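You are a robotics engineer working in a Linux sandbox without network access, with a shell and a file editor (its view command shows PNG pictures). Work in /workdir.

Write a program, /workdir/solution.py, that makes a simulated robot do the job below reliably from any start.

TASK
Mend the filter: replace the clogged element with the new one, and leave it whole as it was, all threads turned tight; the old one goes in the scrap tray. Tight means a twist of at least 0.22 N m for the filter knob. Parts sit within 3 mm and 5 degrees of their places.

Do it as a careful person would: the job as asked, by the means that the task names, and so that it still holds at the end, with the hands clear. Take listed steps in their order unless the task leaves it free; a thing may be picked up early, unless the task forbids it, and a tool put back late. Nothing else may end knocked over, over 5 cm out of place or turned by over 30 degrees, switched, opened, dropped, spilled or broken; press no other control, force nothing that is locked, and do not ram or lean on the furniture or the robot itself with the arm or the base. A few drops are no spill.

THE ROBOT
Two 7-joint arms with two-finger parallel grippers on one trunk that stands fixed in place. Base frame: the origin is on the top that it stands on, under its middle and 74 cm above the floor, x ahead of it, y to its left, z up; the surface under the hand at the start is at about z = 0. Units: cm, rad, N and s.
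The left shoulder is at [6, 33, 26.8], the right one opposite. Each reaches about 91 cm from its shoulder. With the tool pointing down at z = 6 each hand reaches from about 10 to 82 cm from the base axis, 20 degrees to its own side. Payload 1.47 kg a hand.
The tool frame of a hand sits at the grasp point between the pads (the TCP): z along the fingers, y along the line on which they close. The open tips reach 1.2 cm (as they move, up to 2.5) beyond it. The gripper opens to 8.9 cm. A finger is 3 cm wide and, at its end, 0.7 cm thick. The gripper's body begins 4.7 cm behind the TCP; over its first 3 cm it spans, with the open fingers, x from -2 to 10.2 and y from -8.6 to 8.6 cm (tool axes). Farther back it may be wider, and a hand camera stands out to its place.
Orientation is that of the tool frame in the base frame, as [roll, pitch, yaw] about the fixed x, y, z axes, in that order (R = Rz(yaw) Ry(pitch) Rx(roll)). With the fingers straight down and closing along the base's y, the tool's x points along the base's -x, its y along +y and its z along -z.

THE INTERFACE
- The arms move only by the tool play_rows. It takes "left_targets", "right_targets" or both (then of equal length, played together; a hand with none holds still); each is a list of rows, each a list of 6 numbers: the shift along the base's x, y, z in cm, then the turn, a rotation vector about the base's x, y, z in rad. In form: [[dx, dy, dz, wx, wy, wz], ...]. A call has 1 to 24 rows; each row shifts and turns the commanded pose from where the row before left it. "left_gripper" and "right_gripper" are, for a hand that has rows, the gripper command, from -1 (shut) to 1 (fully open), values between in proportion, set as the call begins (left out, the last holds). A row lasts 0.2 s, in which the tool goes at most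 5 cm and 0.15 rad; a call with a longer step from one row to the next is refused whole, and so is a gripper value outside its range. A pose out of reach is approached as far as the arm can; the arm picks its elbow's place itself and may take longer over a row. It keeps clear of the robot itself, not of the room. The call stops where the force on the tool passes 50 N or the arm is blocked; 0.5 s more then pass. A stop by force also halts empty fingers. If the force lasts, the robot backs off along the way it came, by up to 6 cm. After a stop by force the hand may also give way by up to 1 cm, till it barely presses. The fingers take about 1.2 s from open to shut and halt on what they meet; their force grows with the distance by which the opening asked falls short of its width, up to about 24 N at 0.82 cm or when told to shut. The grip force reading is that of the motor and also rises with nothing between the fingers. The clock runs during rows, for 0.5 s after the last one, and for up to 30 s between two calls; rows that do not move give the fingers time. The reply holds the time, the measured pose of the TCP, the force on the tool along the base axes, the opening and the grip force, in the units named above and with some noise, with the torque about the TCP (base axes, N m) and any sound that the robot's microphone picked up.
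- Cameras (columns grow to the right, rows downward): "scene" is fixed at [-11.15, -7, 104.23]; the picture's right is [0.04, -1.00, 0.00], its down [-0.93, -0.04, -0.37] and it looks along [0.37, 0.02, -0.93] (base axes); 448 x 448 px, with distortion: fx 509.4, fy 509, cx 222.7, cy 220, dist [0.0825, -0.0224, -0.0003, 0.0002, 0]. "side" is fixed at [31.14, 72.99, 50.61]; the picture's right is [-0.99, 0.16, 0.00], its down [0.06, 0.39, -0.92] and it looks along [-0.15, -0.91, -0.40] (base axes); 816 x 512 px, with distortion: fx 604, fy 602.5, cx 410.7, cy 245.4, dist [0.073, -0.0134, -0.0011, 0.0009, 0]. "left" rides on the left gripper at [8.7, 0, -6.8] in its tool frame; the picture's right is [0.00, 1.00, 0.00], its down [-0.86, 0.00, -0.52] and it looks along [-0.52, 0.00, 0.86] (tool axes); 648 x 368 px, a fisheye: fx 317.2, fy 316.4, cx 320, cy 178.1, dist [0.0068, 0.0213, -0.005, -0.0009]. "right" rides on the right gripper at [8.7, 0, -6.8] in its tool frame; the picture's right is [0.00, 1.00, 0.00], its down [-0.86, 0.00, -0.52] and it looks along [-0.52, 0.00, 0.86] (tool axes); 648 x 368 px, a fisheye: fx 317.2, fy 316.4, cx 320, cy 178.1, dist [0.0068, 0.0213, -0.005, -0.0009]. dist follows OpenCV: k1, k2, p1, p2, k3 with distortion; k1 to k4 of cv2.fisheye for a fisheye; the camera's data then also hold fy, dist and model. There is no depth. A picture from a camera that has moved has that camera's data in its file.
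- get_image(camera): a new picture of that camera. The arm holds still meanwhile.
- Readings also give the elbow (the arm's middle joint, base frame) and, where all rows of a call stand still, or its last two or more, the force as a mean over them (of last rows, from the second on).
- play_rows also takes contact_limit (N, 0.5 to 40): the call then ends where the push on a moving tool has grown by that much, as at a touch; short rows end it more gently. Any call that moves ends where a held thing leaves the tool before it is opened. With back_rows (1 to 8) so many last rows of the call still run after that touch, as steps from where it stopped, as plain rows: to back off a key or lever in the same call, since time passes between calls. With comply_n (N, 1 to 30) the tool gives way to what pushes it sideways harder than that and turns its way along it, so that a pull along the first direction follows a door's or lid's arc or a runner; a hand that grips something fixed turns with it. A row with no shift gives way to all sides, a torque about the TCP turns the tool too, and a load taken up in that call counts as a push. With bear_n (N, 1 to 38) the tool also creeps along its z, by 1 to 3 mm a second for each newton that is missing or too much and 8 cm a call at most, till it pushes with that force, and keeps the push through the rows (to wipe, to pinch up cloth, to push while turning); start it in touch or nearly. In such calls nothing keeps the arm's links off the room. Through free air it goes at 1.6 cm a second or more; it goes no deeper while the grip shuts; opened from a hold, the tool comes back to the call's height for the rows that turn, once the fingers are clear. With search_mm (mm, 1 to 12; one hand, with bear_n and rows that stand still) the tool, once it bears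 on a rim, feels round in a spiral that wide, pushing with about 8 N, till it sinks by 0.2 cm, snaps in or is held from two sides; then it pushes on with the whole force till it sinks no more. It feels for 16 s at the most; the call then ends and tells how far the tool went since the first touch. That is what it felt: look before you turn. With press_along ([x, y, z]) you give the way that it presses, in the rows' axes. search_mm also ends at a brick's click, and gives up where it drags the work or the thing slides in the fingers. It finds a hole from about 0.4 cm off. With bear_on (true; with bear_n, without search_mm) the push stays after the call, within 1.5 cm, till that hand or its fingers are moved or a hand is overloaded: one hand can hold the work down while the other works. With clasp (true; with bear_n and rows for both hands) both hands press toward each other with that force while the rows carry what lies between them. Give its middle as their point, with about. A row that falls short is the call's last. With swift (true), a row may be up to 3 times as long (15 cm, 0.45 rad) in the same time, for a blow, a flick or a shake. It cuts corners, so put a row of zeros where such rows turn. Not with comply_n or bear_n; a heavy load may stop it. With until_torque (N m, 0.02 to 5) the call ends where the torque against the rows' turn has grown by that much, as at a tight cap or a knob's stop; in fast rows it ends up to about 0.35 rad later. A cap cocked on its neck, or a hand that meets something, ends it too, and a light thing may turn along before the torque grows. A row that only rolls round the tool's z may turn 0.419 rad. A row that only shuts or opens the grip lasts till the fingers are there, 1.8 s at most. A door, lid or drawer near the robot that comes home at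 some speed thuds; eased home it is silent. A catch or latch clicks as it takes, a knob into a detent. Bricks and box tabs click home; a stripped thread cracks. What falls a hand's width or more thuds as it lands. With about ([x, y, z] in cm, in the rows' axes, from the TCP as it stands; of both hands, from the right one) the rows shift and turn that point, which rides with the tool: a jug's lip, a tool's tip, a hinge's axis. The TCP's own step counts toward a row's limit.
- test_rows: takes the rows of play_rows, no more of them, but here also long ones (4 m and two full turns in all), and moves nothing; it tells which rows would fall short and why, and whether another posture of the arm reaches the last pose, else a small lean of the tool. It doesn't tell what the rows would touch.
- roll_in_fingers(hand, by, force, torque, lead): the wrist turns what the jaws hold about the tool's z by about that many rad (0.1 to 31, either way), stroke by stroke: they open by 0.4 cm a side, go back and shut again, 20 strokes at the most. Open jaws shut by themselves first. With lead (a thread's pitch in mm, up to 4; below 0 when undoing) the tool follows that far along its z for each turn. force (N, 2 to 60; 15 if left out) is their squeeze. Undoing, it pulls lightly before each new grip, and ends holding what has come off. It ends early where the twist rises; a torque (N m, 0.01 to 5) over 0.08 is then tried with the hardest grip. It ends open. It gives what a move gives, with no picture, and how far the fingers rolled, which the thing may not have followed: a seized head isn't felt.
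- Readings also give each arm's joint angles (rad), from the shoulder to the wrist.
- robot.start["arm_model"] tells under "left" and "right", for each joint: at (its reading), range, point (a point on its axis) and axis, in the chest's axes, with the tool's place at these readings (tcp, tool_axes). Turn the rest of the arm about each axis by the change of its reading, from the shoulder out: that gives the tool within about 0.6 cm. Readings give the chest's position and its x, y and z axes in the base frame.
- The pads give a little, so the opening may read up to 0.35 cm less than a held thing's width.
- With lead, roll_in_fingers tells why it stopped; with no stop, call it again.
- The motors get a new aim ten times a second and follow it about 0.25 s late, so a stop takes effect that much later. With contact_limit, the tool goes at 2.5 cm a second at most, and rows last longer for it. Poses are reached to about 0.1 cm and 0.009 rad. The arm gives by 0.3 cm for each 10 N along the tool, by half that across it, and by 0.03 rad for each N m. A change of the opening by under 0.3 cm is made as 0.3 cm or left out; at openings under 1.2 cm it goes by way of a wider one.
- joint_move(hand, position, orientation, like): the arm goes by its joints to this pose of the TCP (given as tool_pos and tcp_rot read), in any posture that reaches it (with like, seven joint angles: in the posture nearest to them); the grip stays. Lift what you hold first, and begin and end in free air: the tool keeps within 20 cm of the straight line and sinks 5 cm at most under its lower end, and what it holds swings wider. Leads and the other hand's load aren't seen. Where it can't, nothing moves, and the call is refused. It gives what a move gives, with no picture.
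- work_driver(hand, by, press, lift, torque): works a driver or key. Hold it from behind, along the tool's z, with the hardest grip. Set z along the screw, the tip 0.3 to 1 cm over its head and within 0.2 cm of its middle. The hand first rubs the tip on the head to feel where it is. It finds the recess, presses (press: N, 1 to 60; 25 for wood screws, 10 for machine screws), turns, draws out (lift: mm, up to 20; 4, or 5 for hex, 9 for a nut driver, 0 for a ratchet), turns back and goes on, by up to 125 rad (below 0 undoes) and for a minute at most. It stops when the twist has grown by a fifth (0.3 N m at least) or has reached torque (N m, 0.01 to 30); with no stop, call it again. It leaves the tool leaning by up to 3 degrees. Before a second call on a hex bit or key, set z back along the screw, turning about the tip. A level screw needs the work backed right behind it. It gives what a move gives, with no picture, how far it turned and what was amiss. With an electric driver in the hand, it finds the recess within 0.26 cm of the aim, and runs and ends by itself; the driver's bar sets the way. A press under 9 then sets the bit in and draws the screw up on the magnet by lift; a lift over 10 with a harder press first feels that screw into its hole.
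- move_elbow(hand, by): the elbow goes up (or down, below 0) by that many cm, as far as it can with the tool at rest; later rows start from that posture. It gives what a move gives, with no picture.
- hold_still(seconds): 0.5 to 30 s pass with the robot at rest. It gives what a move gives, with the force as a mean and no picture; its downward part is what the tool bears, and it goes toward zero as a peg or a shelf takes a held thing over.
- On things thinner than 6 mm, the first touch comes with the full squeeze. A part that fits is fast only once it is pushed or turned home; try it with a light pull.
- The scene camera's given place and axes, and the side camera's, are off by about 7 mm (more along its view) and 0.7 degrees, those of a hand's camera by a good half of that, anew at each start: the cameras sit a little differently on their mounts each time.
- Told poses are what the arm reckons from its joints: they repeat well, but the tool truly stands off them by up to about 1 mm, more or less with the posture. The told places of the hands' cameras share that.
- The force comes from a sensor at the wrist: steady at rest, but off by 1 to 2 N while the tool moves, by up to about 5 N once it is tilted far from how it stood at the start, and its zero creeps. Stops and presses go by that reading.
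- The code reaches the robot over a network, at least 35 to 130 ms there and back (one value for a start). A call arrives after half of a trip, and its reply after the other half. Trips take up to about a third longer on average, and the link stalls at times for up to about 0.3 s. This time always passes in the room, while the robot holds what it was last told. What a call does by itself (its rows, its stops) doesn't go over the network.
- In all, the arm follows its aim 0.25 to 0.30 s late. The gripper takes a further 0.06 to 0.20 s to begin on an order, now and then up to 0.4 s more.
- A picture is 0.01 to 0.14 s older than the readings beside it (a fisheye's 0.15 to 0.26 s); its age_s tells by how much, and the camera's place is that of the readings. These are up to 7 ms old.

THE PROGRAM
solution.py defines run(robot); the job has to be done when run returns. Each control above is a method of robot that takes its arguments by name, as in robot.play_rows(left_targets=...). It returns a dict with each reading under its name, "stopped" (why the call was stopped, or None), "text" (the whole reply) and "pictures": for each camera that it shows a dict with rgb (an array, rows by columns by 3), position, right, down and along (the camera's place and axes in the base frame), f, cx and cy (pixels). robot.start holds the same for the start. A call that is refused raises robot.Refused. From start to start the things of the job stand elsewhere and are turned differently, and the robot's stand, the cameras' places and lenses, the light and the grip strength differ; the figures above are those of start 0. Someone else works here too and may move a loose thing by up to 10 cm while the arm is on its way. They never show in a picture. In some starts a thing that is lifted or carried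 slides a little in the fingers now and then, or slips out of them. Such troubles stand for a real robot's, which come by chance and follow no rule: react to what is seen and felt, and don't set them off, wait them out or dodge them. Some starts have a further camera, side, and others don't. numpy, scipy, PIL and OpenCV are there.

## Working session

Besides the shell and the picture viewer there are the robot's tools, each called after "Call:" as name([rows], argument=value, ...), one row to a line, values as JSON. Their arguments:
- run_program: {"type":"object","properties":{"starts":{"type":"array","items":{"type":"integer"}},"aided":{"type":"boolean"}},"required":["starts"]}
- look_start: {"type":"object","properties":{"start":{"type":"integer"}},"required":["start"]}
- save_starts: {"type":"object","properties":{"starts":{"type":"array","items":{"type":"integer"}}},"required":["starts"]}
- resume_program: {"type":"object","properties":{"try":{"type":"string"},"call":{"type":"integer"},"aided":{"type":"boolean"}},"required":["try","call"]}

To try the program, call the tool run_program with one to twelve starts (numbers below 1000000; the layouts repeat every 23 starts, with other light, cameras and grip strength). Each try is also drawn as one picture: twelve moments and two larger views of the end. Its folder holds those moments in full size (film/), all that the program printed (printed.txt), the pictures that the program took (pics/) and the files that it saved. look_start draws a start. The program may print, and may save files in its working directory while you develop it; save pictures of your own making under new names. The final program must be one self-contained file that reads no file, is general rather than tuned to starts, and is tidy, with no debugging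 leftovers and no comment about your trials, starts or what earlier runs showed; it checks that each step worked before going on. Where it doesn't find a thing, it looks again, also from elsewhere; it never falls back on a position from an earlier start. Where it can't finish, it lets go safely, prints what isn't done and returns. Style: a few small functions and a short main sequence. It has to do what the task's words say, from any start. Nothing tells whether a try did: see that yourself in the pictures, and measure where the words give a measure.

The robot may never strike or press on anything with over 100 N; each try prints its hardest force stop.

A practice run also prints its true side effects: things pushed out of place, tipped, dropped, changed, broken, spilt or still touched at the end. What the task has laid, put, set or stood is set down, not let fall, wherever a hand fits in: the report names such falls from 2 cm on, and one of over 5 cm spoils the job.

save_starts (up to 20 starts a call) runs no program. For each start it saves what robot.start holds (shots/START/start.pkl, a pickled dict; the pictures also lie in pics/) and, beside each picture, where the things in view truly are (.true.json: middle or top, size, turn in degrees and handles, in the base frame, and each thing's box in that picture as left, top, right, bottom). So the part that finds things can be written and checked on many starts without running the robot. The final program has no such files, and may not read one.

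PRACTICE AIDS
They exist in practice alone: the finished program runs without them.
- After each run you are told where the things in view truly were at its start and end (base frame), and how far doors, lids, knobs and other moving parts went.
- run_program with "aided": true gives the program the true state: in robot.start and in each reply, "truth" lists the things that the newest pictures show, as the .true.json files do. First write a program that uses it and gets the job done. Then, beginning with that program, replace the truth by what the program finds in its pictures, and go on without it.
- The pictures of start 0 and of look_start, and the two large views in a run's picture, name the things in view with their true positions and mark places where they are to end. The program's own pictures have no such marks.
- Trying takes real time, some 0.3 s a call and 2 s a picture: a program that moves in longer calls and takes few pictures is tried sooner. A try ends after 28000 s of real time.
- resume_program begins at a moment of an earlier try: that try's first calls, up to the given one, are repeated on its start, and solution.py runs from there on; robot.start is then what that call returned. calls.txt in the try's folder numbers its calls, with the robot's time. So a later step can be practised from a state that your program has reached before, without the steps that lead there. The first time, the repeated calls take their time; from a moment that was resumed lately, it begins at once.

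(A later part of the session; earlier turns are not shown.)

```bash
cd /workdir; cat /tmp/bash_jobs.1000/108f6251fe96/stdout | tail -40; cat /tmp/bash_jobs.1000/108f6251fe96/rc; wc -l src.py; sed -n 1,360p src.py
```

```text
1255 feel 10.4 excess 0.56 
1281 feel 10.4 excess 0.55 
1310 feel 10.4 excess 0.55 
691 src.py
"""Replace the clogged element of the vacuum filter.

The left hand takes off knob, hood and plate and later builds the filter up again; the right hand
carries the old element to the scrap tray. Parts are found by matching their outlines in the hand
cameras' pictures, and are set down and fitted by touch. Units are cm, rad and N.

A part's pose is (x, y, z of its foot, yaw, tilt, roll). A hand's pose is (x, y, z, yaw, lean),
where yaw points to the side of its camera and a positive lean lowers that side.
"""
from contextlib import suppress
from dataclasses import dataclass, replace
from itertools import cycle, product

import cv2
import numpy as np
from numpy import pi
from numpy.linalg import norm
from scipy import ndimage
from scipy.optimize import least_squares
from scipy.spatial.transform import Rotation

TIGHT = 0.38             # N m at the knob, well over the 0.22 asked for
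LEAD = 0.125 / (2 * pi)  # of the knob's thread, per rad
STROKES = 11             # half turns from the thread's bite to tight
BITE = -0.26             # a wing that bites at this angle ends as it stood
HOVER = 21               # TCP height that clears all but the leaflet
TIPS = 2.3               # the half open fingers' reach beyond the TCP
SURE = 0.65              # outline score from which a part counts as seen
LOOKOUTS = np.array([[x, y, 34, yaw, 0] for x, y, yaw in
                     [(32, 14, 0), (38, -2, 0), (28, -8, -pi / 2), (36, 30, -pi / 2), (36, 34, 0), (28, 48, pi / 2)]])
OFFSETS = [(0, 0, 0, 0, 0), (-3, -8, 0, -0.5, 0), (5, 6, 0, 0.5, 0)]  # of one round of lookouts from the next
YAWS = np.arange(16) * pi / 8
STILL = [0] * 6
CELL = 0.5
GRID = np.moveaxis(np.mgrid[-10:75:CELL, -70:70:CELL], 0, -1)


class Mishap(Exception):
    """A step did not go as meant."""


# ---- Shapes ----

def ring(radius, z, count=36):
    angle = np.linspace(0, 2 * pi, count, endpoint=False)
    return np.c_[radius * np.cos(angle), radius * np.sin(angle), np.full(count, z)]


def cylinder(radius, foot, top):
    return np.r_[ring(radius, foot), ring(radius, top)]


def block(width, length, foot, top, fillet):
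    corners = [[x * (width / 2 - fillet), y * (length / 2 - fillet), z]
               for x in (-1, 1) for y in (-1, 1) for z in (foot + fillet, top - fillet)]
    ball = np.vstack([ring(fillet * np.cos(a), fillet * np.sin(a), 12) for a in np.linspace(-1.5, 1.5, 7)])
    return (np.array(corners)[:, None] + ball).reshape(-1, 3)


def sheet(back, front, side, z):
    return [[x, y, z] for x in np.linspace(back, front, 4) for y in np.linspace(-side, side, 7)]


@dataclass(eq=False)
class Part:
    name: str
    colour: str
    solids: list  # convex pieces, as points
    rims: list    # (radius, z) of the circles on its upper faces and, at z = 0, on its foot
    rests: list   # (tilt, roll) in which it can lie when it does not stand
    width: float  # between the fingers
    grasp: float  # TCP above its foot when it stands
    waist: float  # where along its axis it is gripped when it lies
    seat: float   # z of its foot in the filter
    ledge: float  # above its foot, where half open fingers bear on it


KNOB = Part("knob", "drab", [block(1.3, 4.4, 1.2, 3.0, 0.3), cylinder(1.0, 0, 1.3)], [],
            [(1.78, 0), (pi, 0), (0.8, pi / 2), (pi / 2, pi / 2)], 1.3, 3.8, 2.9, 12.5, 3.0)
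HOOD = Part("hood", "grey", [cylinder(4.2, 0, 7.05), cylinder(1.8, 7, 9.05)],
            [(4.2, 7.05), (1.8, 9.05), (0.48, 9.05), (4.1, 0)],
            [(pi / 2, 0), (2.45, 0), (pi, 0)], 3.6, 10.25, 10.05, 3.4, 7.05)
PLATE = Part("plate", "grey", [cylinder(2.7, 0.2, 0.3), cylinder(1.1, 0, 1.6)], [(0.48, 1.6), (0.48, 0)],
             [(2.46, 0), (pi, 0)], 2.2, 2.9, 0.15, 8.9, 0.3)
NEW = Part("new element", "blue", [cylinder(2.8, 0, 5.5)], [(1.17, 5.5), (1.17, 0)],
           [(pi / 2, 0)], 5.6, 5.4, 4.0, 3.4, 5.5)
OLD = replace(NEW, name="old element", colour="sooty")

# Fingers, linkage, camera and wrist, in the tool frame.
GRIPPER = np.vstack([sheet(-2, 2, 5.5, 1.5), sheet(-3, 3, 9, -3), sheet(3, 13, 3, -4.5),
                     *(ring(5, z, 8) for z in (-10, -16, -22, -28))])


def wrap(angle, middle=0, period=2 * pi):
    return middle + (angle - middle + period / 2) % period - period / 2


def at(pose, z):
    return np.array([*pose[:2], z, *pose[3:]])


def drawn_back(pose, z):
    """The hand pose, moved back along the tool until it is at least that high."""
    yaw, lean = pose[3:]
    return pose + max(z - pose[2], 0) * np.array([*np.tan(lean) * np.array([np.cos(yaw), np.sin(yaw)]), 1, 0, 0])


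def placed(points, pose):
    return Rotation.from_euler("zyz", pose[:2:-1]).apply(points) + pose[:3]


def body(part, pose):
    return placed(np.vstack(part.solids), pose)


def resting(part, place, yaw, tilt, roll):
    """The pose of a part whose head is over the place and whose lowest point is level with it."""
    pose = np.array([0, 0, 0, yaw, tilt, roll])
    pose[:3] = np.subtract(place, [*placed([0, 0, part.grasp - 1.3], pose)[:2], body(part, pose)[:, 2].min()])
    return pose


def grips(part, pose):
    """Hand poses that grip the part, and for each the lean at which it would then stand upright."""
    yaw, tilt = pose[3:5]
    yaws = [yaw, yaw + pi] if tilt % pi else [yaw - pi / 2, yaw + pi / 2] if part is KNOB else YAWS
    waist = part.waist if tilt < 2 else min(part.waist, 1)
    point = placed([0, 0, waist], pose) + [0, 0, 1.3] if tilt else placed([0, 0, part.grasp], pose)
    poses = np.array([[*point[:2], max(point[2], PLATE.grasp), y, lean] for y in yaws for lean in (0, 0.45)])
    return poses, poses[:, 4] - tilt * (np.cos(poses[:, 3] - yaw) if tilt % pi else 1)


# ---- Seeing ----

def blur(plan, size):
    return ndimage.gaussian_filter(plan, size / CELL)


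class View:
    """A hand camera's picture, with its colours told apart from the table's tint, and its edges."""

    def __init__(self, picture, error, tint):
        self.picture, self.error = picture, error
        rgb = picture["rgb"].astype(np.float32)
        self.linear = cv2.GaussianBlur(rgb ** 2, (0, 0), 1) / (2 * np.median(rgb))
        log = np.log(cv2.GaussianBlur(rgb, (0, 0), 1) + 5)
        light, hue = log.mean(2), -np.diff(log, axis=2)
        if tint is None:
            below = (self.plan(np.ones_like(light), 0) > 0) & (norm(GRID - picture["position"][:2], axis=2) < 25)
            tint = np.median(self.plan(hue, 0)[below], axis=0)
        self.tint = tint
        red, yellow = np.moveaxis(hue - tint, 2, 0)
        table = (abs(red) < 0.035) & (abs(yellow) < 0.06)
        light -= np.median(light[table])
        grey = (abs(red + 0.08) < 0.06) & (abs(yellow + 0.17) < 0.08)
        dark = (light < -0.5) & (abs(red + 0.05) < 0.13) & (abs(yellow + 0.22) < 0.18)
        blue = (red < -0.25) & (yellow < -0.42)
        slate = (abs(red + 0.15) < 0.08) & (abs(yellow + 0.29) < 0.06)
        table = ndimage.binary_erosion(table & (light > -0.5), iterations=2)
        self.masks = dict(table=table, grey=grey & ~dark, drab=grey | dark, blue=blue, red=red > 0.25,
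                          green=(red < -0.3) & (yellow > -0.35),
                          sooty=(dark | slate) & (cv2.blur(blue * 1.0, (81, 81)) < 0.01))
        down, across = np.gradient(cv2.GaussianBlur(np.dstack([light, 2 * red, 2 * yellow]), (0, 0), 1), axis=(0, 1))
        slope = across + 1j * down
        self.edges = np.pad((slope ** 2).sum(2) / ((abs(slope) ** 2).sum(2) + 0.012 ** 2), (0, 1))

    def project(self, points, error=None):
        """Pixels of points; error is the camera's shift and turn on its mount."""
        camera, error = self.picture, self.error if error is None else error
        axes = np.array([camera["right"], camera["down"], camera["along"]])
        ray = ((points - camera["position"]) @ axes.T - error[:3]) @ Rotation.from_rotvec(error[3:]).as_matrix()
        off = np.hypot(ray[..., 0], ray[..., 1]) + 1e-9
        angle = np.minimum(np.arctan2(off, ray[..., 2]), 1.5)
        scale = angle * np.polyval([*camera["dist"][::-1], 1], angle ** 2) / off
        return ray[..., :2] * scale[..., None] * [camera["f"], camera["fy"]] + [camera["cx"], camera["cy"]]

    def plan(self, image, z):
        """The image as it lies on the grid at that height."""
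        pixels = self.project(np.dstack([GRID, np.full(GRID.shape[:2], z)]))
        return cv2.remap(image.astype(np.float32), pixels.astype(np.float32), None, cv2.INTER_LINEAR)

    def patches(self, colour, z, size=1):
        """Middles of the patches of that colour near the table."""
        plan = self.plan(self.masks[colour], z)
        strength = blur(plan, size) - 1.2 * blur(plan, 4 * size)
        strength *= blur(self.plan(self.masks["table"], z), 4 * size) > 0.03
        return GRID[(strength == ndimage.maximum_filter(strength, 9)) & (strength > 0.1) & (GRID[..., 0] > -5)]

    def tray(self):
        """The middle of the red tray, or None."""
        red = (self.plan(self.masks["red"], 2.5) > 0.5).astype(np.uint8)
        for contour in cv2.findContours(red, cv2.RETR_EXTERNAL, cv2.CHAIN_APPROX_SIMPLE)[0]:
            (column, row), size, _ = cv2.minAreaRect(contour)
            if 10 < min(size) * CELL and max(size) * CELL < 21:
                return GRID[round(row), round(column)]

    def outline(self, part, pose):
        """Points on the part's visible edges, and their normals in the picture as complex numbers."""
        pixels = [self.project(placed(solid, pose)).astype(np.float32) for solid in part.solids]
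        hulls = [cv2.convexHull(p, returnPoints=False)[:, 0] for p in pixels]
        loops = [(solid[hull], [p[h] for p, h in zip(pixels, hulls) if h is not hull])
                 for solid, hull in zip(part.solids, hulls)]
        for radius, z in part.rims:
            middle, above = placed([[0, 0, z], [0, 0, 2 * z - 1]], pose)
            if (above - middle) @ (self.picture["position"] - middle) > 0:
                loops.append((ring(radius, z), []))
        points, normals = [], []
        for loop, covers in loops:
            loop = np.r_[loop, loop[:1]]
            length = np.r_[0, np.cumsum(norm(np.diff(self.project(placed(loop, pose)), axis=0), axis=1))]
            steps = np.linspace(0, length[-1], int(np.clip(length[-1] / 3, 16, 50)), endpoint=False)
            dots = np.column_stack([np.interp(steps, length, column) for column in loop.T])
            uv = self.project(placed(dots, pose))
            along = (np.roll(uv, -1, 0) - np.roll(uv, 1, 0)) @ [1, 1j]
            shown = [all(cv2.pointPolygonTest(cover, tuple(p), False) < 0 for cover in covers) for p in uv]
            points.append(dots[shown])
            normals.append(1j * np.exp(1j * np.angle(along[shown])))
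        return np.vstack(points), np.hstack(normals)

    def slide(self, part, pose, reach):
        """The best level shift of the outline within reach: its score (1 at best) and the pose."""
        points, normals = self.outline(part, pose)
        points = placed(points, pose)
        middle = points.mean(0)
        step = norm(middle - self.picture["position"]) / 140
        count = int(reach / step)
        shifts = np.mgrid[-count:count + 1, -count:count + 1, 0:1].reshape(3, -1).T * step
        pixels = self.project(points) + (self.project(middle + shifts) - self.project(middle))[:, None]
        u, v = np.rint(pixels).astype(int).clip(-1, np.array(self.edges.shape[::-1]) - 1).T
        scores = (normals.conj() ** 2 @ self.edges[v, u]).real / len(points)
        return scores.max(), pose + [*shifts[scores.argmax()], 0, 0, 0]

    def snap(self, part, pose, reach):
        """A function that gives the outline's distances from the best edges within reach (pixels)."""
        points, normals = self.outline(part, pose)
        normals = np.c_[normals.real, normals.imag]
        steps = np.arange(-reach - 1, reach + 1.1, 0.25)
        lines = self.project(placed(points, pose))[:, None] + steps[:, None] * normals[:, None]
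        profile = cv2.remap(self.linear, lines.astype(np.float32), None, cv2.INTER_LINEAR,
                            borderMode=cv2.BORDER_REPLICATE)
        change = profile[:, 8:] - profile[:, :-8]
        contrast = norm(np.dstack([change.mean(2), 2 * np.diff(change, axis=2)]), axis=2)
        best = contrast.argmax(1)
        weight = np.minimum(contrast.max(1) / 15, 1) * (best > 0) * (best < contrast.shape[1] - 1)
        edge = lines[np.arange(len(best)), best + 4]
        return lambda pose, error=None: ((self.project(placed(points, pose), error) - edge) * normals).sum(1) * weight

    def guesses(self, part, places, rests, reach):
        """For each place and each way of resting, the pose within reach that suits best."""
        for place, (tilt, roll) in product(places, rests):
            tries = [self.slide(part, resting(part, place, yaw, tilt, roll), reach)
                     for yaw in (YAWS if tilt % pi or part is KNOB else [0])]
            score, pose = max(tries, key=lambda found: found[0])
            if score > 0.5:
                yield refine([self], part, pose)


def refine(views, part, pose, free=None):
    """The pose after fitting its free entries (place and yaw, if none are named) to the edges."""
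    free = np.eye(6)[free or ([0, 1, 3] if part is KNOB or pose[4] % pi else [0, 1])]
    for reach in (5, 3, 2):
        misfits = [view.snap(part, pose, reach) for view in views]
        fit = least_squares(lambda d: np.hstack([d, *(misfit(pose + d @ free) for misfit in misfits)]),
                            np.zeros(len(free)), loss="cauchy", f_scale=0.7)
        pose = pose + fit.x @ free
    return pose


def support(views, part, pose, slack):
    """How well the views bear the pose out; not at all unless two of them show it."""
    scores = np.array([view.slide(part, pose, slack)[0] for view in views])
    return np.maximum(scores - 0.5, 0).sum() * (sum(scores > SURE) >= 2)


def calibrated(views, part, pose):
    """The part's pose, fitted together with the camera's error, which the views take on."""
    error, free = views[0].error, np.eye(6)[[0, 1, 3]]
    for reach in (2.0, 0.4):
        misfits = [view.snap(part, refine([view], part, view.slide(part, pose, reach)[1]), 2) for view in views]
        fit = least_squares(lambda v: np.hstack([v[2:] / [1, 0.1, 0.1, 0.2, 0.0015, 0.0015, 0.0015],
                                                 *(misfit(pose + v[:3] @ free, v[3:]) for misfit in misfits)]),
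                            np.r_[0, 0, 0, error], loss="soft_l1", x_scale=[1, 1, 0.3, 1, 1, 1, 0.05, 0.05, 0.05])
        pose, error = pose + fit.x[:3] @ free, fit.x[3:]
        for view in views:
            view.error = error
    return pose


# ---- Moving ----

class Hand:
    """One arm. Its twist is its yaw from the line that leads out from its shoulder."""

    def __init__(self, robot, side):
        self.robot, self.side, self.reply = robot, side, robot.start
        self.sign = 1 if side == "left" else -1
        self.shoulder = np.array(robot.start["arm_model"][side]["point"][0][:2])
        self.offsets = cycle(OFFSETS)
        self.error, self.tint = np.zeros(6), None
        self.held = 0  # width of what it holds

    def read(self, name):
        return np.array(self.reply[f"{self.side}_{name}"])

    @property
    def pose(self):
        return np.array([*self.read("tool_pos"), *self.read("tcp_rot")[:0:-1]])

    @property
    def twist(self):
        return wrap(self.polar(self.pose)[3], self.sign * self.read("joint angles")[6])

    def polar(self, poses):
        """Radius and azimuth from the shoulder, z, twist and lean."""
        x, y, z, yaw, lean = np.transpose(poses)
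        offset = x - self.shoulder[0] + 1j * (y - self.shoulder[1])
        return np.array([abs(offset), np.angle(offset), z, wrap(yaw - np.angle(offset)), lean])

    def rows(self, stops, count):
        """So many rows to each stop in turn, on arcs round the shoulder."""
        corners = self.polar([self.pose, *stops])
        corners[3, 0] = self.twist
        steps = np.arange(count * len(stops) + 1) / count
        radius, azimuth, z, twist, lean = (np.interp(steps, range(len(c)), c) for c in corners)
        angles = np.c_[np.full(len(steps), pi), lean, azimuth + twist]
        angles[0] = self.read("tcp_rot")
        turns = Rotation.from_euler("xyz", angles)
        shifts = np.diff([radius * np.cos(azimuth), radius * np.sin(azimuth), z]).T
        return np.c_[shifts, (turns[1:] * turns[:-1].inv()).as_rotvec()]

    def route(self, pose, height):
        return [at(self.pose, max(self.pose[2], height)), at(pose, max(pose[2], height)), pose]

    def reaches(self, pose):
        rows = self.rows(self.route(pose, HOVER), 8)
        return "every row is in reach" in self.robot.test_rows(**{f"{self.side}_targets": rows.tolist()})["text"]

    def lookouts(self):
        """Poses from which to view the table; each round is from somewhat elsewhere."""
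        return filter(self.reaches, (LOOKOUTS + next(self.offsets)) * [1, self.sign, 1, self.sign, 1])

    def play(self, rows, **options):
        """Play the rows; tells whether a limit among the options ended them."""
        for first in range(0, len(rows), 24):
            targets = {f"{self.side}_targets": np.array(rows[first:first + 24], float).tolist()}
            self.reply = self.robot.play_rows(**targets, **options)
            stopped = self.reply["stopped"]
            if self.read("opening") < self.held - 0.6 or "left the tool" in self.reply["text"]:
                self.held = 0
                raise Mishap("it slipped out of the fingers")
            if stopped and not options:
                raise Mishap(stopped)
            if stopped:
                return True
        return False

    def move(self, pose, step=3, **options):
        rows = self.rows([pose], 8)
        count = int(8 * max(norm(rows[:, :3], axis=1).max() / step, norm(rows[:, 3:], axis=1).max() / 0.13)) + 1
        stopped = self.play(self.rows([pose], count), **options)cat: /tmp/bash_jobs.1000/108f6251fe96/rc: No such file or directory
```

```bash
cd /workdir; sed -n 360,760p src.py
```

```text
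        stopped = self.play(self.rows([pose], count), **options)
        if not stopped and norm(self.pose[:3] - pose[:3]) > 1:
            raise Mishap("the arm fell short")
        return stopped

    def travel(self, pose, height=HOVER):
        """Up, across and, minding what it meets, down."""
        up, across, down = self.route(pose, height)
        if up[2] > self.pose[2] + 0.3:
            self.move(up)
        self.move(across)
        if down[2] < across[2] and self.move(down, contact_limit=8):
            raise Mishap("something is in the way")

    def touch(self, pose):
        return self.move(pose, step=0.15, contact_limit=2.5)

    def turn(self, angle, lead=0.0, **options):
        count = int(abs(angle) / 0.3) + 1
        return self.play([[0, 0, lead * angle / count, 0, 0, angle / count]] * count, **options)

    def shut(self):
        self.play([STILL], **{f"{self.side}_gripper": -1})
        self.held = self.read("opening")

    def open(self, command=1):
        self.held = 0
        self.play([STILL], **{f"{self.side}_gripper": command})

    def feel(self, z):
        """How much higher than z the half open fingers come to bear."""
        self.open()
        self.move(at(self.pose, z + TIPS + 1.5))
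        self.open(0)
        self.touch(at(self.pose, z + TIPS - 1))
        excess = self.pose[2] - z - TIPS
        self.move(at(self.pose, z + TIPS + 1.5))
        self.release()
        return excess

    def let_go(self):
        """Lower what it holds until that is borne, open and rise."""
        if self.held:
            self.touch(at(self.pose, 2))
        self.release()

    def release(self):
        self.open()
        self.move(at(self.pose, max(self.pose[2], HOVER)))

    def back_off(self):
        """Rise; keep what it holds unless that is fast."""
        if not self.held or self.move(at(self.pose, max(self.pose[2], HOVER)), contact_limit=12):
            self.release()

    def stow(self):
        self.travel(np.array([30, 44 * self.sign, 34, 0, 0]))


# ---- The knob's thread ----

def comes_up(hand):
    """Whether the knob follows a light pull."""
    z = hand.pose[2]
    hand.play([[0, 0, 0.15, 0, 0, 0]] * 2 + [STILL])
    risen = hand.pose[2] - z
    hand.play([[0, 0, -0.3, 0, 0, 0]])
    return risen > 0.15


def regrip(hand, point, twist):
    """Take the wing again, by half turns as near to that twist as may be."""
    hand.open()
    hand.turn(wrap(hand.twist, twist, pi) - hand.twist)
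    hand.move(np.array([*point, hand.pose[3], 0]))
    hand.shut()


def unscrew(hand, point):
    for _ in range(STROKES + 6):
        angle = max(pi / 2 - hand.twist, 0)
        hand.turn(angle, LEAD)
        point = point + [0, 0, LEAD * angle]
        if comes_up(hand):
            return
        regrip(hand, point, -1)
    raise Mishap("it does not come off")


def torque(hand):
    hand.play([STILL])
    return hand.read("torque")[2]


def tighten(hand):
    for _ in range(20):
        hand.turn(-0.04)
        if np.mean([torque(hand) for _ in range(4)]) > TIGHT:
            return True
    return False


# ---- The job ----

class Job:
    def __init__(self, robot):
        self.left, self.right = Hand(robot, "left"), Hand(robot, "right")
        self.bare = np.zeros(GRID.shape[:2])  # how often the table was seen in each cell
        self.poses = {}                       # of the parts whose places are known
        self.failed = []                      # hand poses at which a step with the present part failed
        self.axis = self.wing = None          # the filter's, and the yaw of its knob

    def look(self, hand, pose=None):
        if pose is not None:
            hand.travel(pose)
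        view = View(hand.robot.get_image(camera=hand.side)["pictures"][hand.side], hand.error, hand.tint)
        hand.tint = view.tint
        self.bare += view.plan(view.masks["table"], 0) > 0.9
        return view

    def seat(self, part):
        return np.array([*self.axis, part.seat, self.wing, 0, 0])

    def heights(self):
        """How high things stand on the grid; where the table was never seen, they count as tall."""
        heights = 30.0 * ndimage.binary_opening(self.bare < 2, np.ones((3, 3)), border_value=1)
        heights[(abs(GRID - self.axis) < [7.5, 14]).all(2)] = 3
        heights[norm(GRID - self.axis, axis=2) < 5.5] = 6
        for part, pose in self.poses.items():
            points = body(part, pose)
            near = (abs(GRID - points[:, :2].mean(0)) < np.ptp(points[:, :2], axis=0) / 2 + 0.5).all(2)
            heights[near] = np.maximum(heights[near] % 30, points[:, 2].max())
        return heights

    def choose(self, hand, poses, costs):
        """The index of the hand pose in reach that costs least and keeps the gripper clearest."""
        turns = Rotation.from_euler("xyz", np.c_[np.full(len(poses), pi), poses[:, :2:-1]]).as_matrix()
        points = GRIPPER @ turns.transpose(0, 2, 1) + poses[:, None, :3]
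        cells = (points[..., :2] - GRID[0, 0]).T / CELL
        depths = ndimage.map_coordinates(self.heights(), cells, order=0, mode="nearest").T - points[..., 2]
        twists = abs(hand.polar(poses)[3])
        for failed in self.failed:
            costs = costs + 10 * (norm(poses[:, :2] - failed[:2], axis=1) < 5) * (abs(wrap(poses[:, 3] - failed[3])) < 1)
        for index in np.argsort(costs + depths.clip(0, 2).sum(1) + twists)[:300]:
            if twists[index] < 2.7 and hand.reaches(poses[index]):
                return index
        raise Mishap("it is out of reach")

    def calibrate(self, hand, part, pose):
        """Look at the part on the filter from both sides to learn its pose and the camera's error."""
        azimuth = hand.polar([*pose[:3], 0, 0])[1]
        for turn in (pi / 2, pi / 3):
            views = [self.look(hand, np.array([*pose[:2], z, azimuth + side * turn, 0]))
                     for side, z in ((1, 26), (1, 19), (-1, 19), (-1, 26))]
            pose = calibrated(views, part, pose)
            if min(view.slide(part, pose, 0)[0] for view in views) > 0.55:
                hand.error = views[0].error
                return pose
        raise Mishap(f"the {part.name} is not clearly seen")

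    def search(self, hand, part):
        """Look for the part from all sides; one that is seen nowhere may be felt for on the filter."""
        views = [self.look(hand, lookout) for lookout in hand.lookouts()]
        poses = [self.seat(part)]
        for view in views:
            places = [(*place, 0) for place in view.patches(part.colour, part.grasp - 1.3)]
            poses += view.guesses(part, places, [(0, 0), *part.rests], 2.5)
            poses += view.guesses(part, [poses[0][:3]], [(0, 0)], 1)
        return max(poses, key=lambda pose: support(views, part, pose, 0.7)
                   * 0.7 ** sum(norm(pose[:2] - failed[:2]) < 5 for failed in self.failed))

    def confirm(self, hand, part, pose):
        view = self.look(hand)
        pose = refine([view], part, view.slide(part, pose, 1.5)[1])
        if view.slide(part, pose, 0)[0] < SURE - 0.05:
            raise Mishap("it is no longer where it was")
        return pose

    def take(self, hand, part):
        """Grip the part. Tells whether it is held squarely, and the lean that sets it upright."""
        pose = self.poses.pop(part) if part in self.poses else self.search(hand, part)
        mounted = norm(pose[:2] - self.axis) < 2.5 and not pose[4]
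        if mounted:
            pose[:2] = self.axis
        poses, leans = grips(part, pose)
        index = self.choose(hand, poses, 8 * poses[:, 4] + 20 * abs(leans - leans.clip(-1.25, 0.45)))
        for height in (HOVER, 0):
            hand.travel(drawn_back(grips(part, pose)[0][index], height))
            if not mounted:
                pose = self.confirm(hand, part, pose)
        grip = grips(part, pose)[0][index]
        hand.move(grip)
        hand.shut()
        if hand.held < 1 or not pose[4] and not -0.5 < hand.held - part.width < 0.3:
            hand.held = 0
            raise Mishap("the fingers missed it")
        if mounted and part is KNOB:
            unscrew(hand, grip[:3])
        return not (pose[4] or grip[4]), leans[index].clip(-1.25, 0.45)

    def set_down(self, hand, part, pose):
        """Carry the part to about that hand pose and lower it until it is borne."""
        hand.travel(at(pose, pose[2] + 2.5), max(HOVER, 15.5 + part.grasp))
        if not hand.touch(at(pose, 1.5)):
            raise Mishap("nothing bears it")
        hand.release()

    def put_aside(self, hand, part, lean=0):
        room = ndimage.distance_transform_edt(self.heights() == 0)[::4, ::4] * CELL
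        spots = GRID[::4, ::4]
        free = (room > 5) & (abs(norm(spots - hand.shoulder, axis=2) - 39) < 15) & (spots[..., 0] > 15)
        free &= hand.sign * (spots[..., 1] - self.axis[1]) > 10
        costs = 3 * np.maximum(8.5 - room[free], 0) + 0.3 * norm(spots[free] - hand.pose[:2], axis=1)
        poses = np.array([[*spot, part.grasp, yaw, lean] for spot in spots[free] for yaw in YAWS])
        pose = poses[self.choose(hand, poses, np.repeat(costs, len(YAWS)))]
        self.set_down(hand, part, pose)
        if abs(lean) < 0.5:
            self.poses[part] = np.array([*pose[:2], 0, pose[3] + pi / 2, 0, 0])
        return True

    def put_in_tray(self, hand, part):
        for lookout in hand.lookouts():
            middle = self.look(hand, lookout).tray()
            for _ in range(3):
                if middle is not None and norm(middle - hand.pose[:2]) > 1.5:
                    middle = self.look(hand, np.array([*middle, HOVER + 3, 0, 0])).tray()
            if middle is not None:
                self.set_down(hand, part, np.array([*middle, part.grasp + 0.4, 0, 0]))
                after = self.look(hand, np.array([*middle, HOVER + 3, 0, 0])).tray()
                return after is not None and norm(after - middle) < 3.5
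        return False

    def fit(self, hand, part):
        """Lower the part over the rod, feeling for the way, and check the height at which it sits."""
        home = self.seat(part)[2] + part.grasp
        if norm(hand.pose[:2] - self.axis) > 1:
            poses = grips(part, self.seat(part))[0][::2]
            hand.travel(at(poses[self.choose(hand, poses, 0)], 15.5 + part.grasp))
        hand.touch(at(hand.pose, home - 1.2))
        for margin in (0.25, 2):
            if hand.pose[2] > home + margin:
                hand.play([STILL] * 2, bear_n=5, search_mm=6)
        if hand.pose[2] > home + 2:
            raise Mishap("it does not go over the rod")
        self.poses[part] = self.seat(part)
        if abs(hand.feel(part.seat + part.ledge)) > 0.3:
            raise Mishap("it does not sit")
        return True

    def screw_on(self, hand, part):
        """Set the knob on the rod and turn it until it is tight, which has to take the whole thread."""
        start = np.array([*self.axis, HOVER, self.wing + pi / 2 + BITE, 0])
        start[3] = wrap(start[3], hand.polar(start)[1] + 1, pi)
        hand.travel(start)
        hand.touch(at(start, part.seat + part.grasp))
        point = np.array([*self.axis, hand.pose[2]])
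        for stroke in range(STROKES + 6):
            angle = -2 - hand.twist
            if hand.turn(angle, LEAD, until_torque=0.12) and tighten(hand):
                hand.release()
                return stroke >= STROKES - 2
            point = point + [0, 0, LEAD * angle]
            if stroke == 0 and comes_up(hand):
                return False
            regrip(hand, point, 1)
        raise Mishap("it does not get tight")

    def bring(self, hand, part, deliver):
        """Take the part and deliver it; one that sits badly in the fingers is set down and taken anew."""
        self.failed, lean = [], 0
        for attempt in range(10):
            try:
                if attempt:
                    hand.back_off()
                if hand.held:
                    self.put_aside(hand, part, lean)
                lean = 0
                square, lean = self.take(hand, part)
                if square and deliver(hand, part):
                    return
            except Mishap as mishap:
                print(f"The {part.name}: {mishap}.")
                self.failed.append(hand.pose)
        raise Mishap(f"the {part.name} could not be brought to its place")

    def find_filter(self):
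        self.right.stow()
        for _ in OFFSETS:
            views = [self.look(self.left, lookout) for lookout in self.left.lookouts()]
            poses = [pose for view in views for place in view.patches("green", 2, 4)
                     for pose in view.guesses(KNOB, [(*place, KNOB.seat)], [(0, 0)], 6)]
            pose = max(poses, key=lambda pose: support(views, KNOB, pose, 1.2), default=None)
            if poses and support(views, KNOB, pose, 1.2):
                pose = self.calibrate(self.left, KNOB, pose)
                self.axis, self.wing = pose[:2], pose[3]
                self.poses = {part: self.seat(part) for part in (OLD, PLATE, HOOD, KNOB)}
                return
        raise Mishap("the filter is not seen")

    def open_filter(self):
        for part in (KNOB, HOOD, PLATE):
            self.bring(self.left, part, self.put_aside)
        self.left.stow()

    def scrap_old_element(self):
        self.look(self.right)
        self.calibrate(self.right, OLD, self.seat(OLD))
        self.bring(self.right, OLD, self.put_in_tray)
        self.right.stow()

    def fit_new_element(self):
        self.bring(self.left, NEW, self.fit)

    def close_filter(self):
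        for part in (PLATE, HOOD):
            self.bring(self.left, part, self.fit)
        self.bring(self.left, KNOB, self.screw_on)
        self.left.stow()


def run(robot):
    job = Job(robot)
    steps = [job.find_filter, job.open_filter, job.scrap_old_element, job.fit_new_element, job.close_filter]
    try:
        while steps:
            steps[0]()
            steps.pop(0)
    except (Mishap, robot.Refused) as trouble:
        print(f"Stopped: {trouble}. Not done: {', '.join(step.__name__.replace('_', ' ') for step in steps)}.")
        for hand in (job.left, job.right):
            with suppress(Mishap, robot.Refused):
                hand.let_go()
```

```bash
cd /workdir; ps aux | grep python | head; ls; ls tries 2>/dev/null | tail -30; cat dev/hook.py dev/build.py dev/inj_drop.py
```

```text
agent     5114  0.0  0.0   4320  2632 ?        S    11:03   0:00 grep python
dev
pics
runs
shots
solution.py
src.py
start0
summ.py
v


# ======== dev hook (never in the final program) ========
import pickle, time, traceback
np.set_printoptions(suppress=True, precision=2, linewidth=200)
LOG, TRUTH, STATE = [], {}, dict(t=0, tag='')
NAMES = {KNOB: 'filter knob', HOOD: 'filter hood', PLATE: 'hold-down plate', NEW: 'new element', OLD: 'clogged element'}
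_print, F = print, None
def print(*a): _print(f"{STATE['t']:.0f}", *a, file=F, flush=True)
def note(r):
    STATE['t'] = r.get('t', STATE['t'])
    for t in r.get('truth') or []: TRUTH[t['name']] = t
    extra = [l for l in r['text'].split('\n') if not l.startswith(('t:', 'left_', 'right_', 'chest', 'taken', 'head', 'truth')) and 'joints allow' not in l and 'as was asked' not in l]
    if extra: print('   >>', [e[:110] for e in extra])
class Spy:
    def __init__(s, robot): s.robot, s.start, s.Refused, s.tests = robot, robot.start, robot.Refused, 0
    def play_rows(s, **k):
        r = s.robot.play_rows(**k); note(r); return r
    def test_rows(s, **k):
        s.tests += 1; return s.robot.test_rows(**k)
    def get_image(s, camera):
        r = s.robot.get_image(camera=camera)
        for t in r.get('truth') or []: TRUTH[t['name']] = t
        LOG.append(dict(tag=STATE['tag'], t=STATE['t'], side=camera, pic={k: v for k, v in r['pictures'][camera].items() if k != 'rgb'}, truth=r.get('truth')))
        return r
def truth(part):
    t = TRUTH.get(NAMES[part]); return t and f"truth {t['centre']} yaw {t['yaw']} tilt {t['tilt']}"
def spy(cls, name, after):
    inner = getattr(cls, name)
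    def outer(self, *a, **k):
        old = STATE['tag']; STATE['tag'] = name + ''.join(' ' + x.name for x in a if isinstance(x, Part)); t0 = time.process_time()
        try: r = inner(self, *a, **k)
        finally: tag, STATE['tag'] = STATE['tag'], old
        text = after(self, a, r)
        if text: print(tag, text, f'cpu {time.process_time() - t0:.1f}' if time.process_time() - t0 > 2 else '')
        return r
    setattr(cls, name, outer)
def mid(part, pose):
    b = body(part, pose); return (b.min(0) + b.max(0)) / 2
def after_cal(j, a, r):
    LOG[-1]['cal'] = (a[0].error, a[0].tint); return f"{r[[0, 1, 3]]} error {a[0].error[:3]} {np.degrees(a[0].error[3:])} {truth(a[1])}"
spy(Job, 'calibrate', after_cal)
spy(Job, 'search', lambda j, a, r: f"{r} mid {mid(a[1], r)} {truth(a[1])}")
spy(Job, 'confirm', lambda j, a, r: f"{r} shift {(r - a[2])[[0, 1, 3]]} {truth(a[1])}")
def after_choose(j, a, r):
    n, a[0].robot.tests = a[0].robot.tests, 0; return f"{a[1][r]} twist {a[0].polar(a[1][r])[3]:.2f} of {len(a[1])} tests {n}"
spy(Job, 'choose', after_choose)
spy(Job, 'take', lambda j, a, r: f"{r} held {a[0].held} at {a[0].pose}")
spy(Job, 'fit', lambda j, a, r: f"{r}")
spy(Job, 'screw_on', lambda j, a, r: f"{r} yaw {np.degrees(a[0].pose[3]):.0f} wing {np.degrees(j.wing):.0f}")
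spy(Job, 'put_in_tray', lambda j, a, r: f"{r} {a[0].pose} {truth(OLD)} tray {TRUTH.get('scrap tray', {}).get('centre')}")
spy(Hand, 'touch', lambda h, a, r: f"{r} z {h.pose[2]:.2f} to {a[0][2]:.2f}")
spy(Hand, 'feel', lambda h, a, r: f"{a[0]:.1f} excess {r:.2f}")
spy(View, 'tray', lambda v, a, r: f"{r}")
_torque = torque
def torque(hand):
    STATE.setdefault('T', []).append(float(_torque(hand))); return STATE['T'][-1]
_heights = Job.heights
def heights(self):
    h = _heights(self); STATE.setdefault('H', []).append(h.astype(np.float16)); return h
Job.heights = heights
#INJECT
_run = run
def run(robot):
    global F
    F = open('log.txt', 'w')
    try: _run(Spy(robot))
    except Exception: print('CRASH', traceback.format_exc()); _print('CRASH')
    finally:
        print('torques', np.array(STATE.get('T', [])[-8:]), len(STATE.get('T', [])) // 4); print('END')
        pickle.dump(LOG, open('log.pkl', 'wb')); np.savez_compressed('heights.npz', np.array(STATE.get('H', [])))
import sys
inject=open(sys.argv[1]).read() if len(sys.argv)>1 else ''
open('solution.py','w').write(open('src.py').read()+open('dev/hook.py').read().replace('#INJECT',inject))
import random
DROPS = dict(per_bring=2, chance=1.0, give_up=3)
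_take, _play, _bring = Job.take, Hand.play, Job.bring
def take(self, hand, part):
    STATE['arm'] = None; STATE['misses'] += 1
    if STATE['misses'] > DROPS['give_up']: raise GiveUp()
    r = _take(self, hand, part)
    STATE['misses'] = 0
    if r[0] and STATE['drops'] < DROPS['per_bring'] and random.random() < DROPS['chance']:
        STATE['arm'] = random.randint(1, 16)
    return r
def play(self, rows, **o):
    if STATE.get('arm') and self.held and not o and norm(np.array(rows[0])[:3]) > 0.5:
        if STATE['arm'] <= len(rows):
            k = STATE['arm'] - 1; STATE['arm'] = None; STATE['drops'] += 1
            if k: _play(self, rows[:k])
            print('DROP', STATE['part'], 'at', self.pose); self.held = 0
            _play(self, rows[k:k + 4], **{self.side + '_gripper': 1}); raise Mishap('dropped on purpose')
        STATE['arm'] -= len(rows)
    elif 'contact_limit' in o: STATE['arm'] = None
    return _play(self, rows, **o)
class GiveUp(Exception): pass
def bring(self, hand, part, deliver):
    STATE.update(drops=0, misses=0, part=part.name)
    if part is KNOB and deliver == self.screw_on: deliver = self.put_aside
    try: _bring(self, hand, part, deliver); print('BROUGHT', part.name)
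    except (GiveUp, Mishap):
        print('LOST', part.name, truth(part)); STATE['arm'] = None
        hand.let_go()
Job.take, Hand.play, Job.bring = take, play, bring
```

```bash
cd /workdir; ls runs | tail -30; cat runs/021_start22/log.txt | cut -c1-220 | sed -n 1,400p | grep -n -i -E "hood|feel" | tail -60
```

```text
018_start2
018_start4
019_start0
019_start10
019_start2
019_start4
020_start0
020_start1
020_start10
020_start11
020_start12
020_start3
020_start4
020_start5
020_start6
020_start7
020_start8
020_start9
021_start13
021_start14
021_start15
021_start16
021_start17
021_start18
021_start19
021_start2
021_start20
021_start21
021_start22
021_start8
25:398 take hood (True, np.float64(0.0)) held 3.59 at [32.24 -4.89 13.65 -0.79  0.  ] 
28:415 BROUGHT hood
77:701 feel 8.9 excess 0.06 
166:1039 confirm hood [15.96  5.86  0.    6.68  0.    0.  ] shift [-0.04 -0.14  0.  ] truth [16.0, 5.9, 4.5] yaw -112.0 tilt 0 
169:1045 confirm hood [15.91  5.84  0.    6.68  0.    0.  ] shift [-0.05 -0.03  0.  ] truth [16.0, 5.9, 4.5] yaw -112.0 tilt 0 
172:1048 take hood (True, np.float64(0.0)) held 3.59 at [15.92  5.84 10.3  -1.18 -0.  ] 
189:1082 feel 10.4 excess 0.56 
190:1082 The hood: it does not sit.
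199:1093 take hood (True, np.float64(0.0)) held 3.33 at [32.28 -4.92 13.7  -1.96 -0.  ] 
210:1104 feel 10.4 excess 0.57 
211:1104 The hood: it does not sit.
220:1118 take hood (True, np.float64(0.0)) held 3.33 at [32.2  -4.95 13.68  0.39  0.  ] 
231:1129 feel 10.4 excess 0.54 
232:1129 The hood: it does not sit.
242:1145 take hood (True, np.float64(0.0)) held 3.59 at [32.25 -4.94 13.65  3.14  0.  ] 
253:1156 feel 10.4 excess 0.55 
254:1156 The hood: it does not sit.
264:1173 take hood (True, np.float64(0.0)) held 3.59 at [32.21 -5.01 13.63  1.57 -0.  ] 
275:1184 feel 10.4 excess 0.56 
276:1184 The hood: it does not sit.
285:1197 take hood (True, np.float64(0.0)) held 3.59 at [32.27 -4.88 13.69 -0.79 -0.  ] 
296:1209 feel 10.4 excess 0.54 
297:1209 The hood: it does not sit.
306:1220 take hood (True, np.float64(0.0)) held 3.33 at [32.2  -4.95 13.67 -1.97 -0.  ] 
317:1231 feel 10.4 excess 0.55 
318:1231 The hood: it does not sit.
327:1244 take hood (True, np.float64(0.0)) held 3.33 at [32.24 -4.94 13.65  0.39 -0.01] 
338:1255 feel 10.4 excess 0.56 
339:1255 The hood: it does not sit.
349:1270 take hood (True, np.float64(0.0)) held 3.59 at [32.22 -4.93 13.6  -3.14  0.  ] 
360:1281 feel 10.4 excess 0.55 
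361:1281 The hood: it does not sit.
371:1299 take hood (True, np.float64(0.0)) held 3.59 at [32.24 -4.92 13.58  1.57  0.  ] 
382:1310 feel 10.4 excess 0.55 
383:1310 The hood: it does not sit.
384:1310 LOST hood truth [16.0, 5.9, 4.5] yaw -112.0 tilt 0
```

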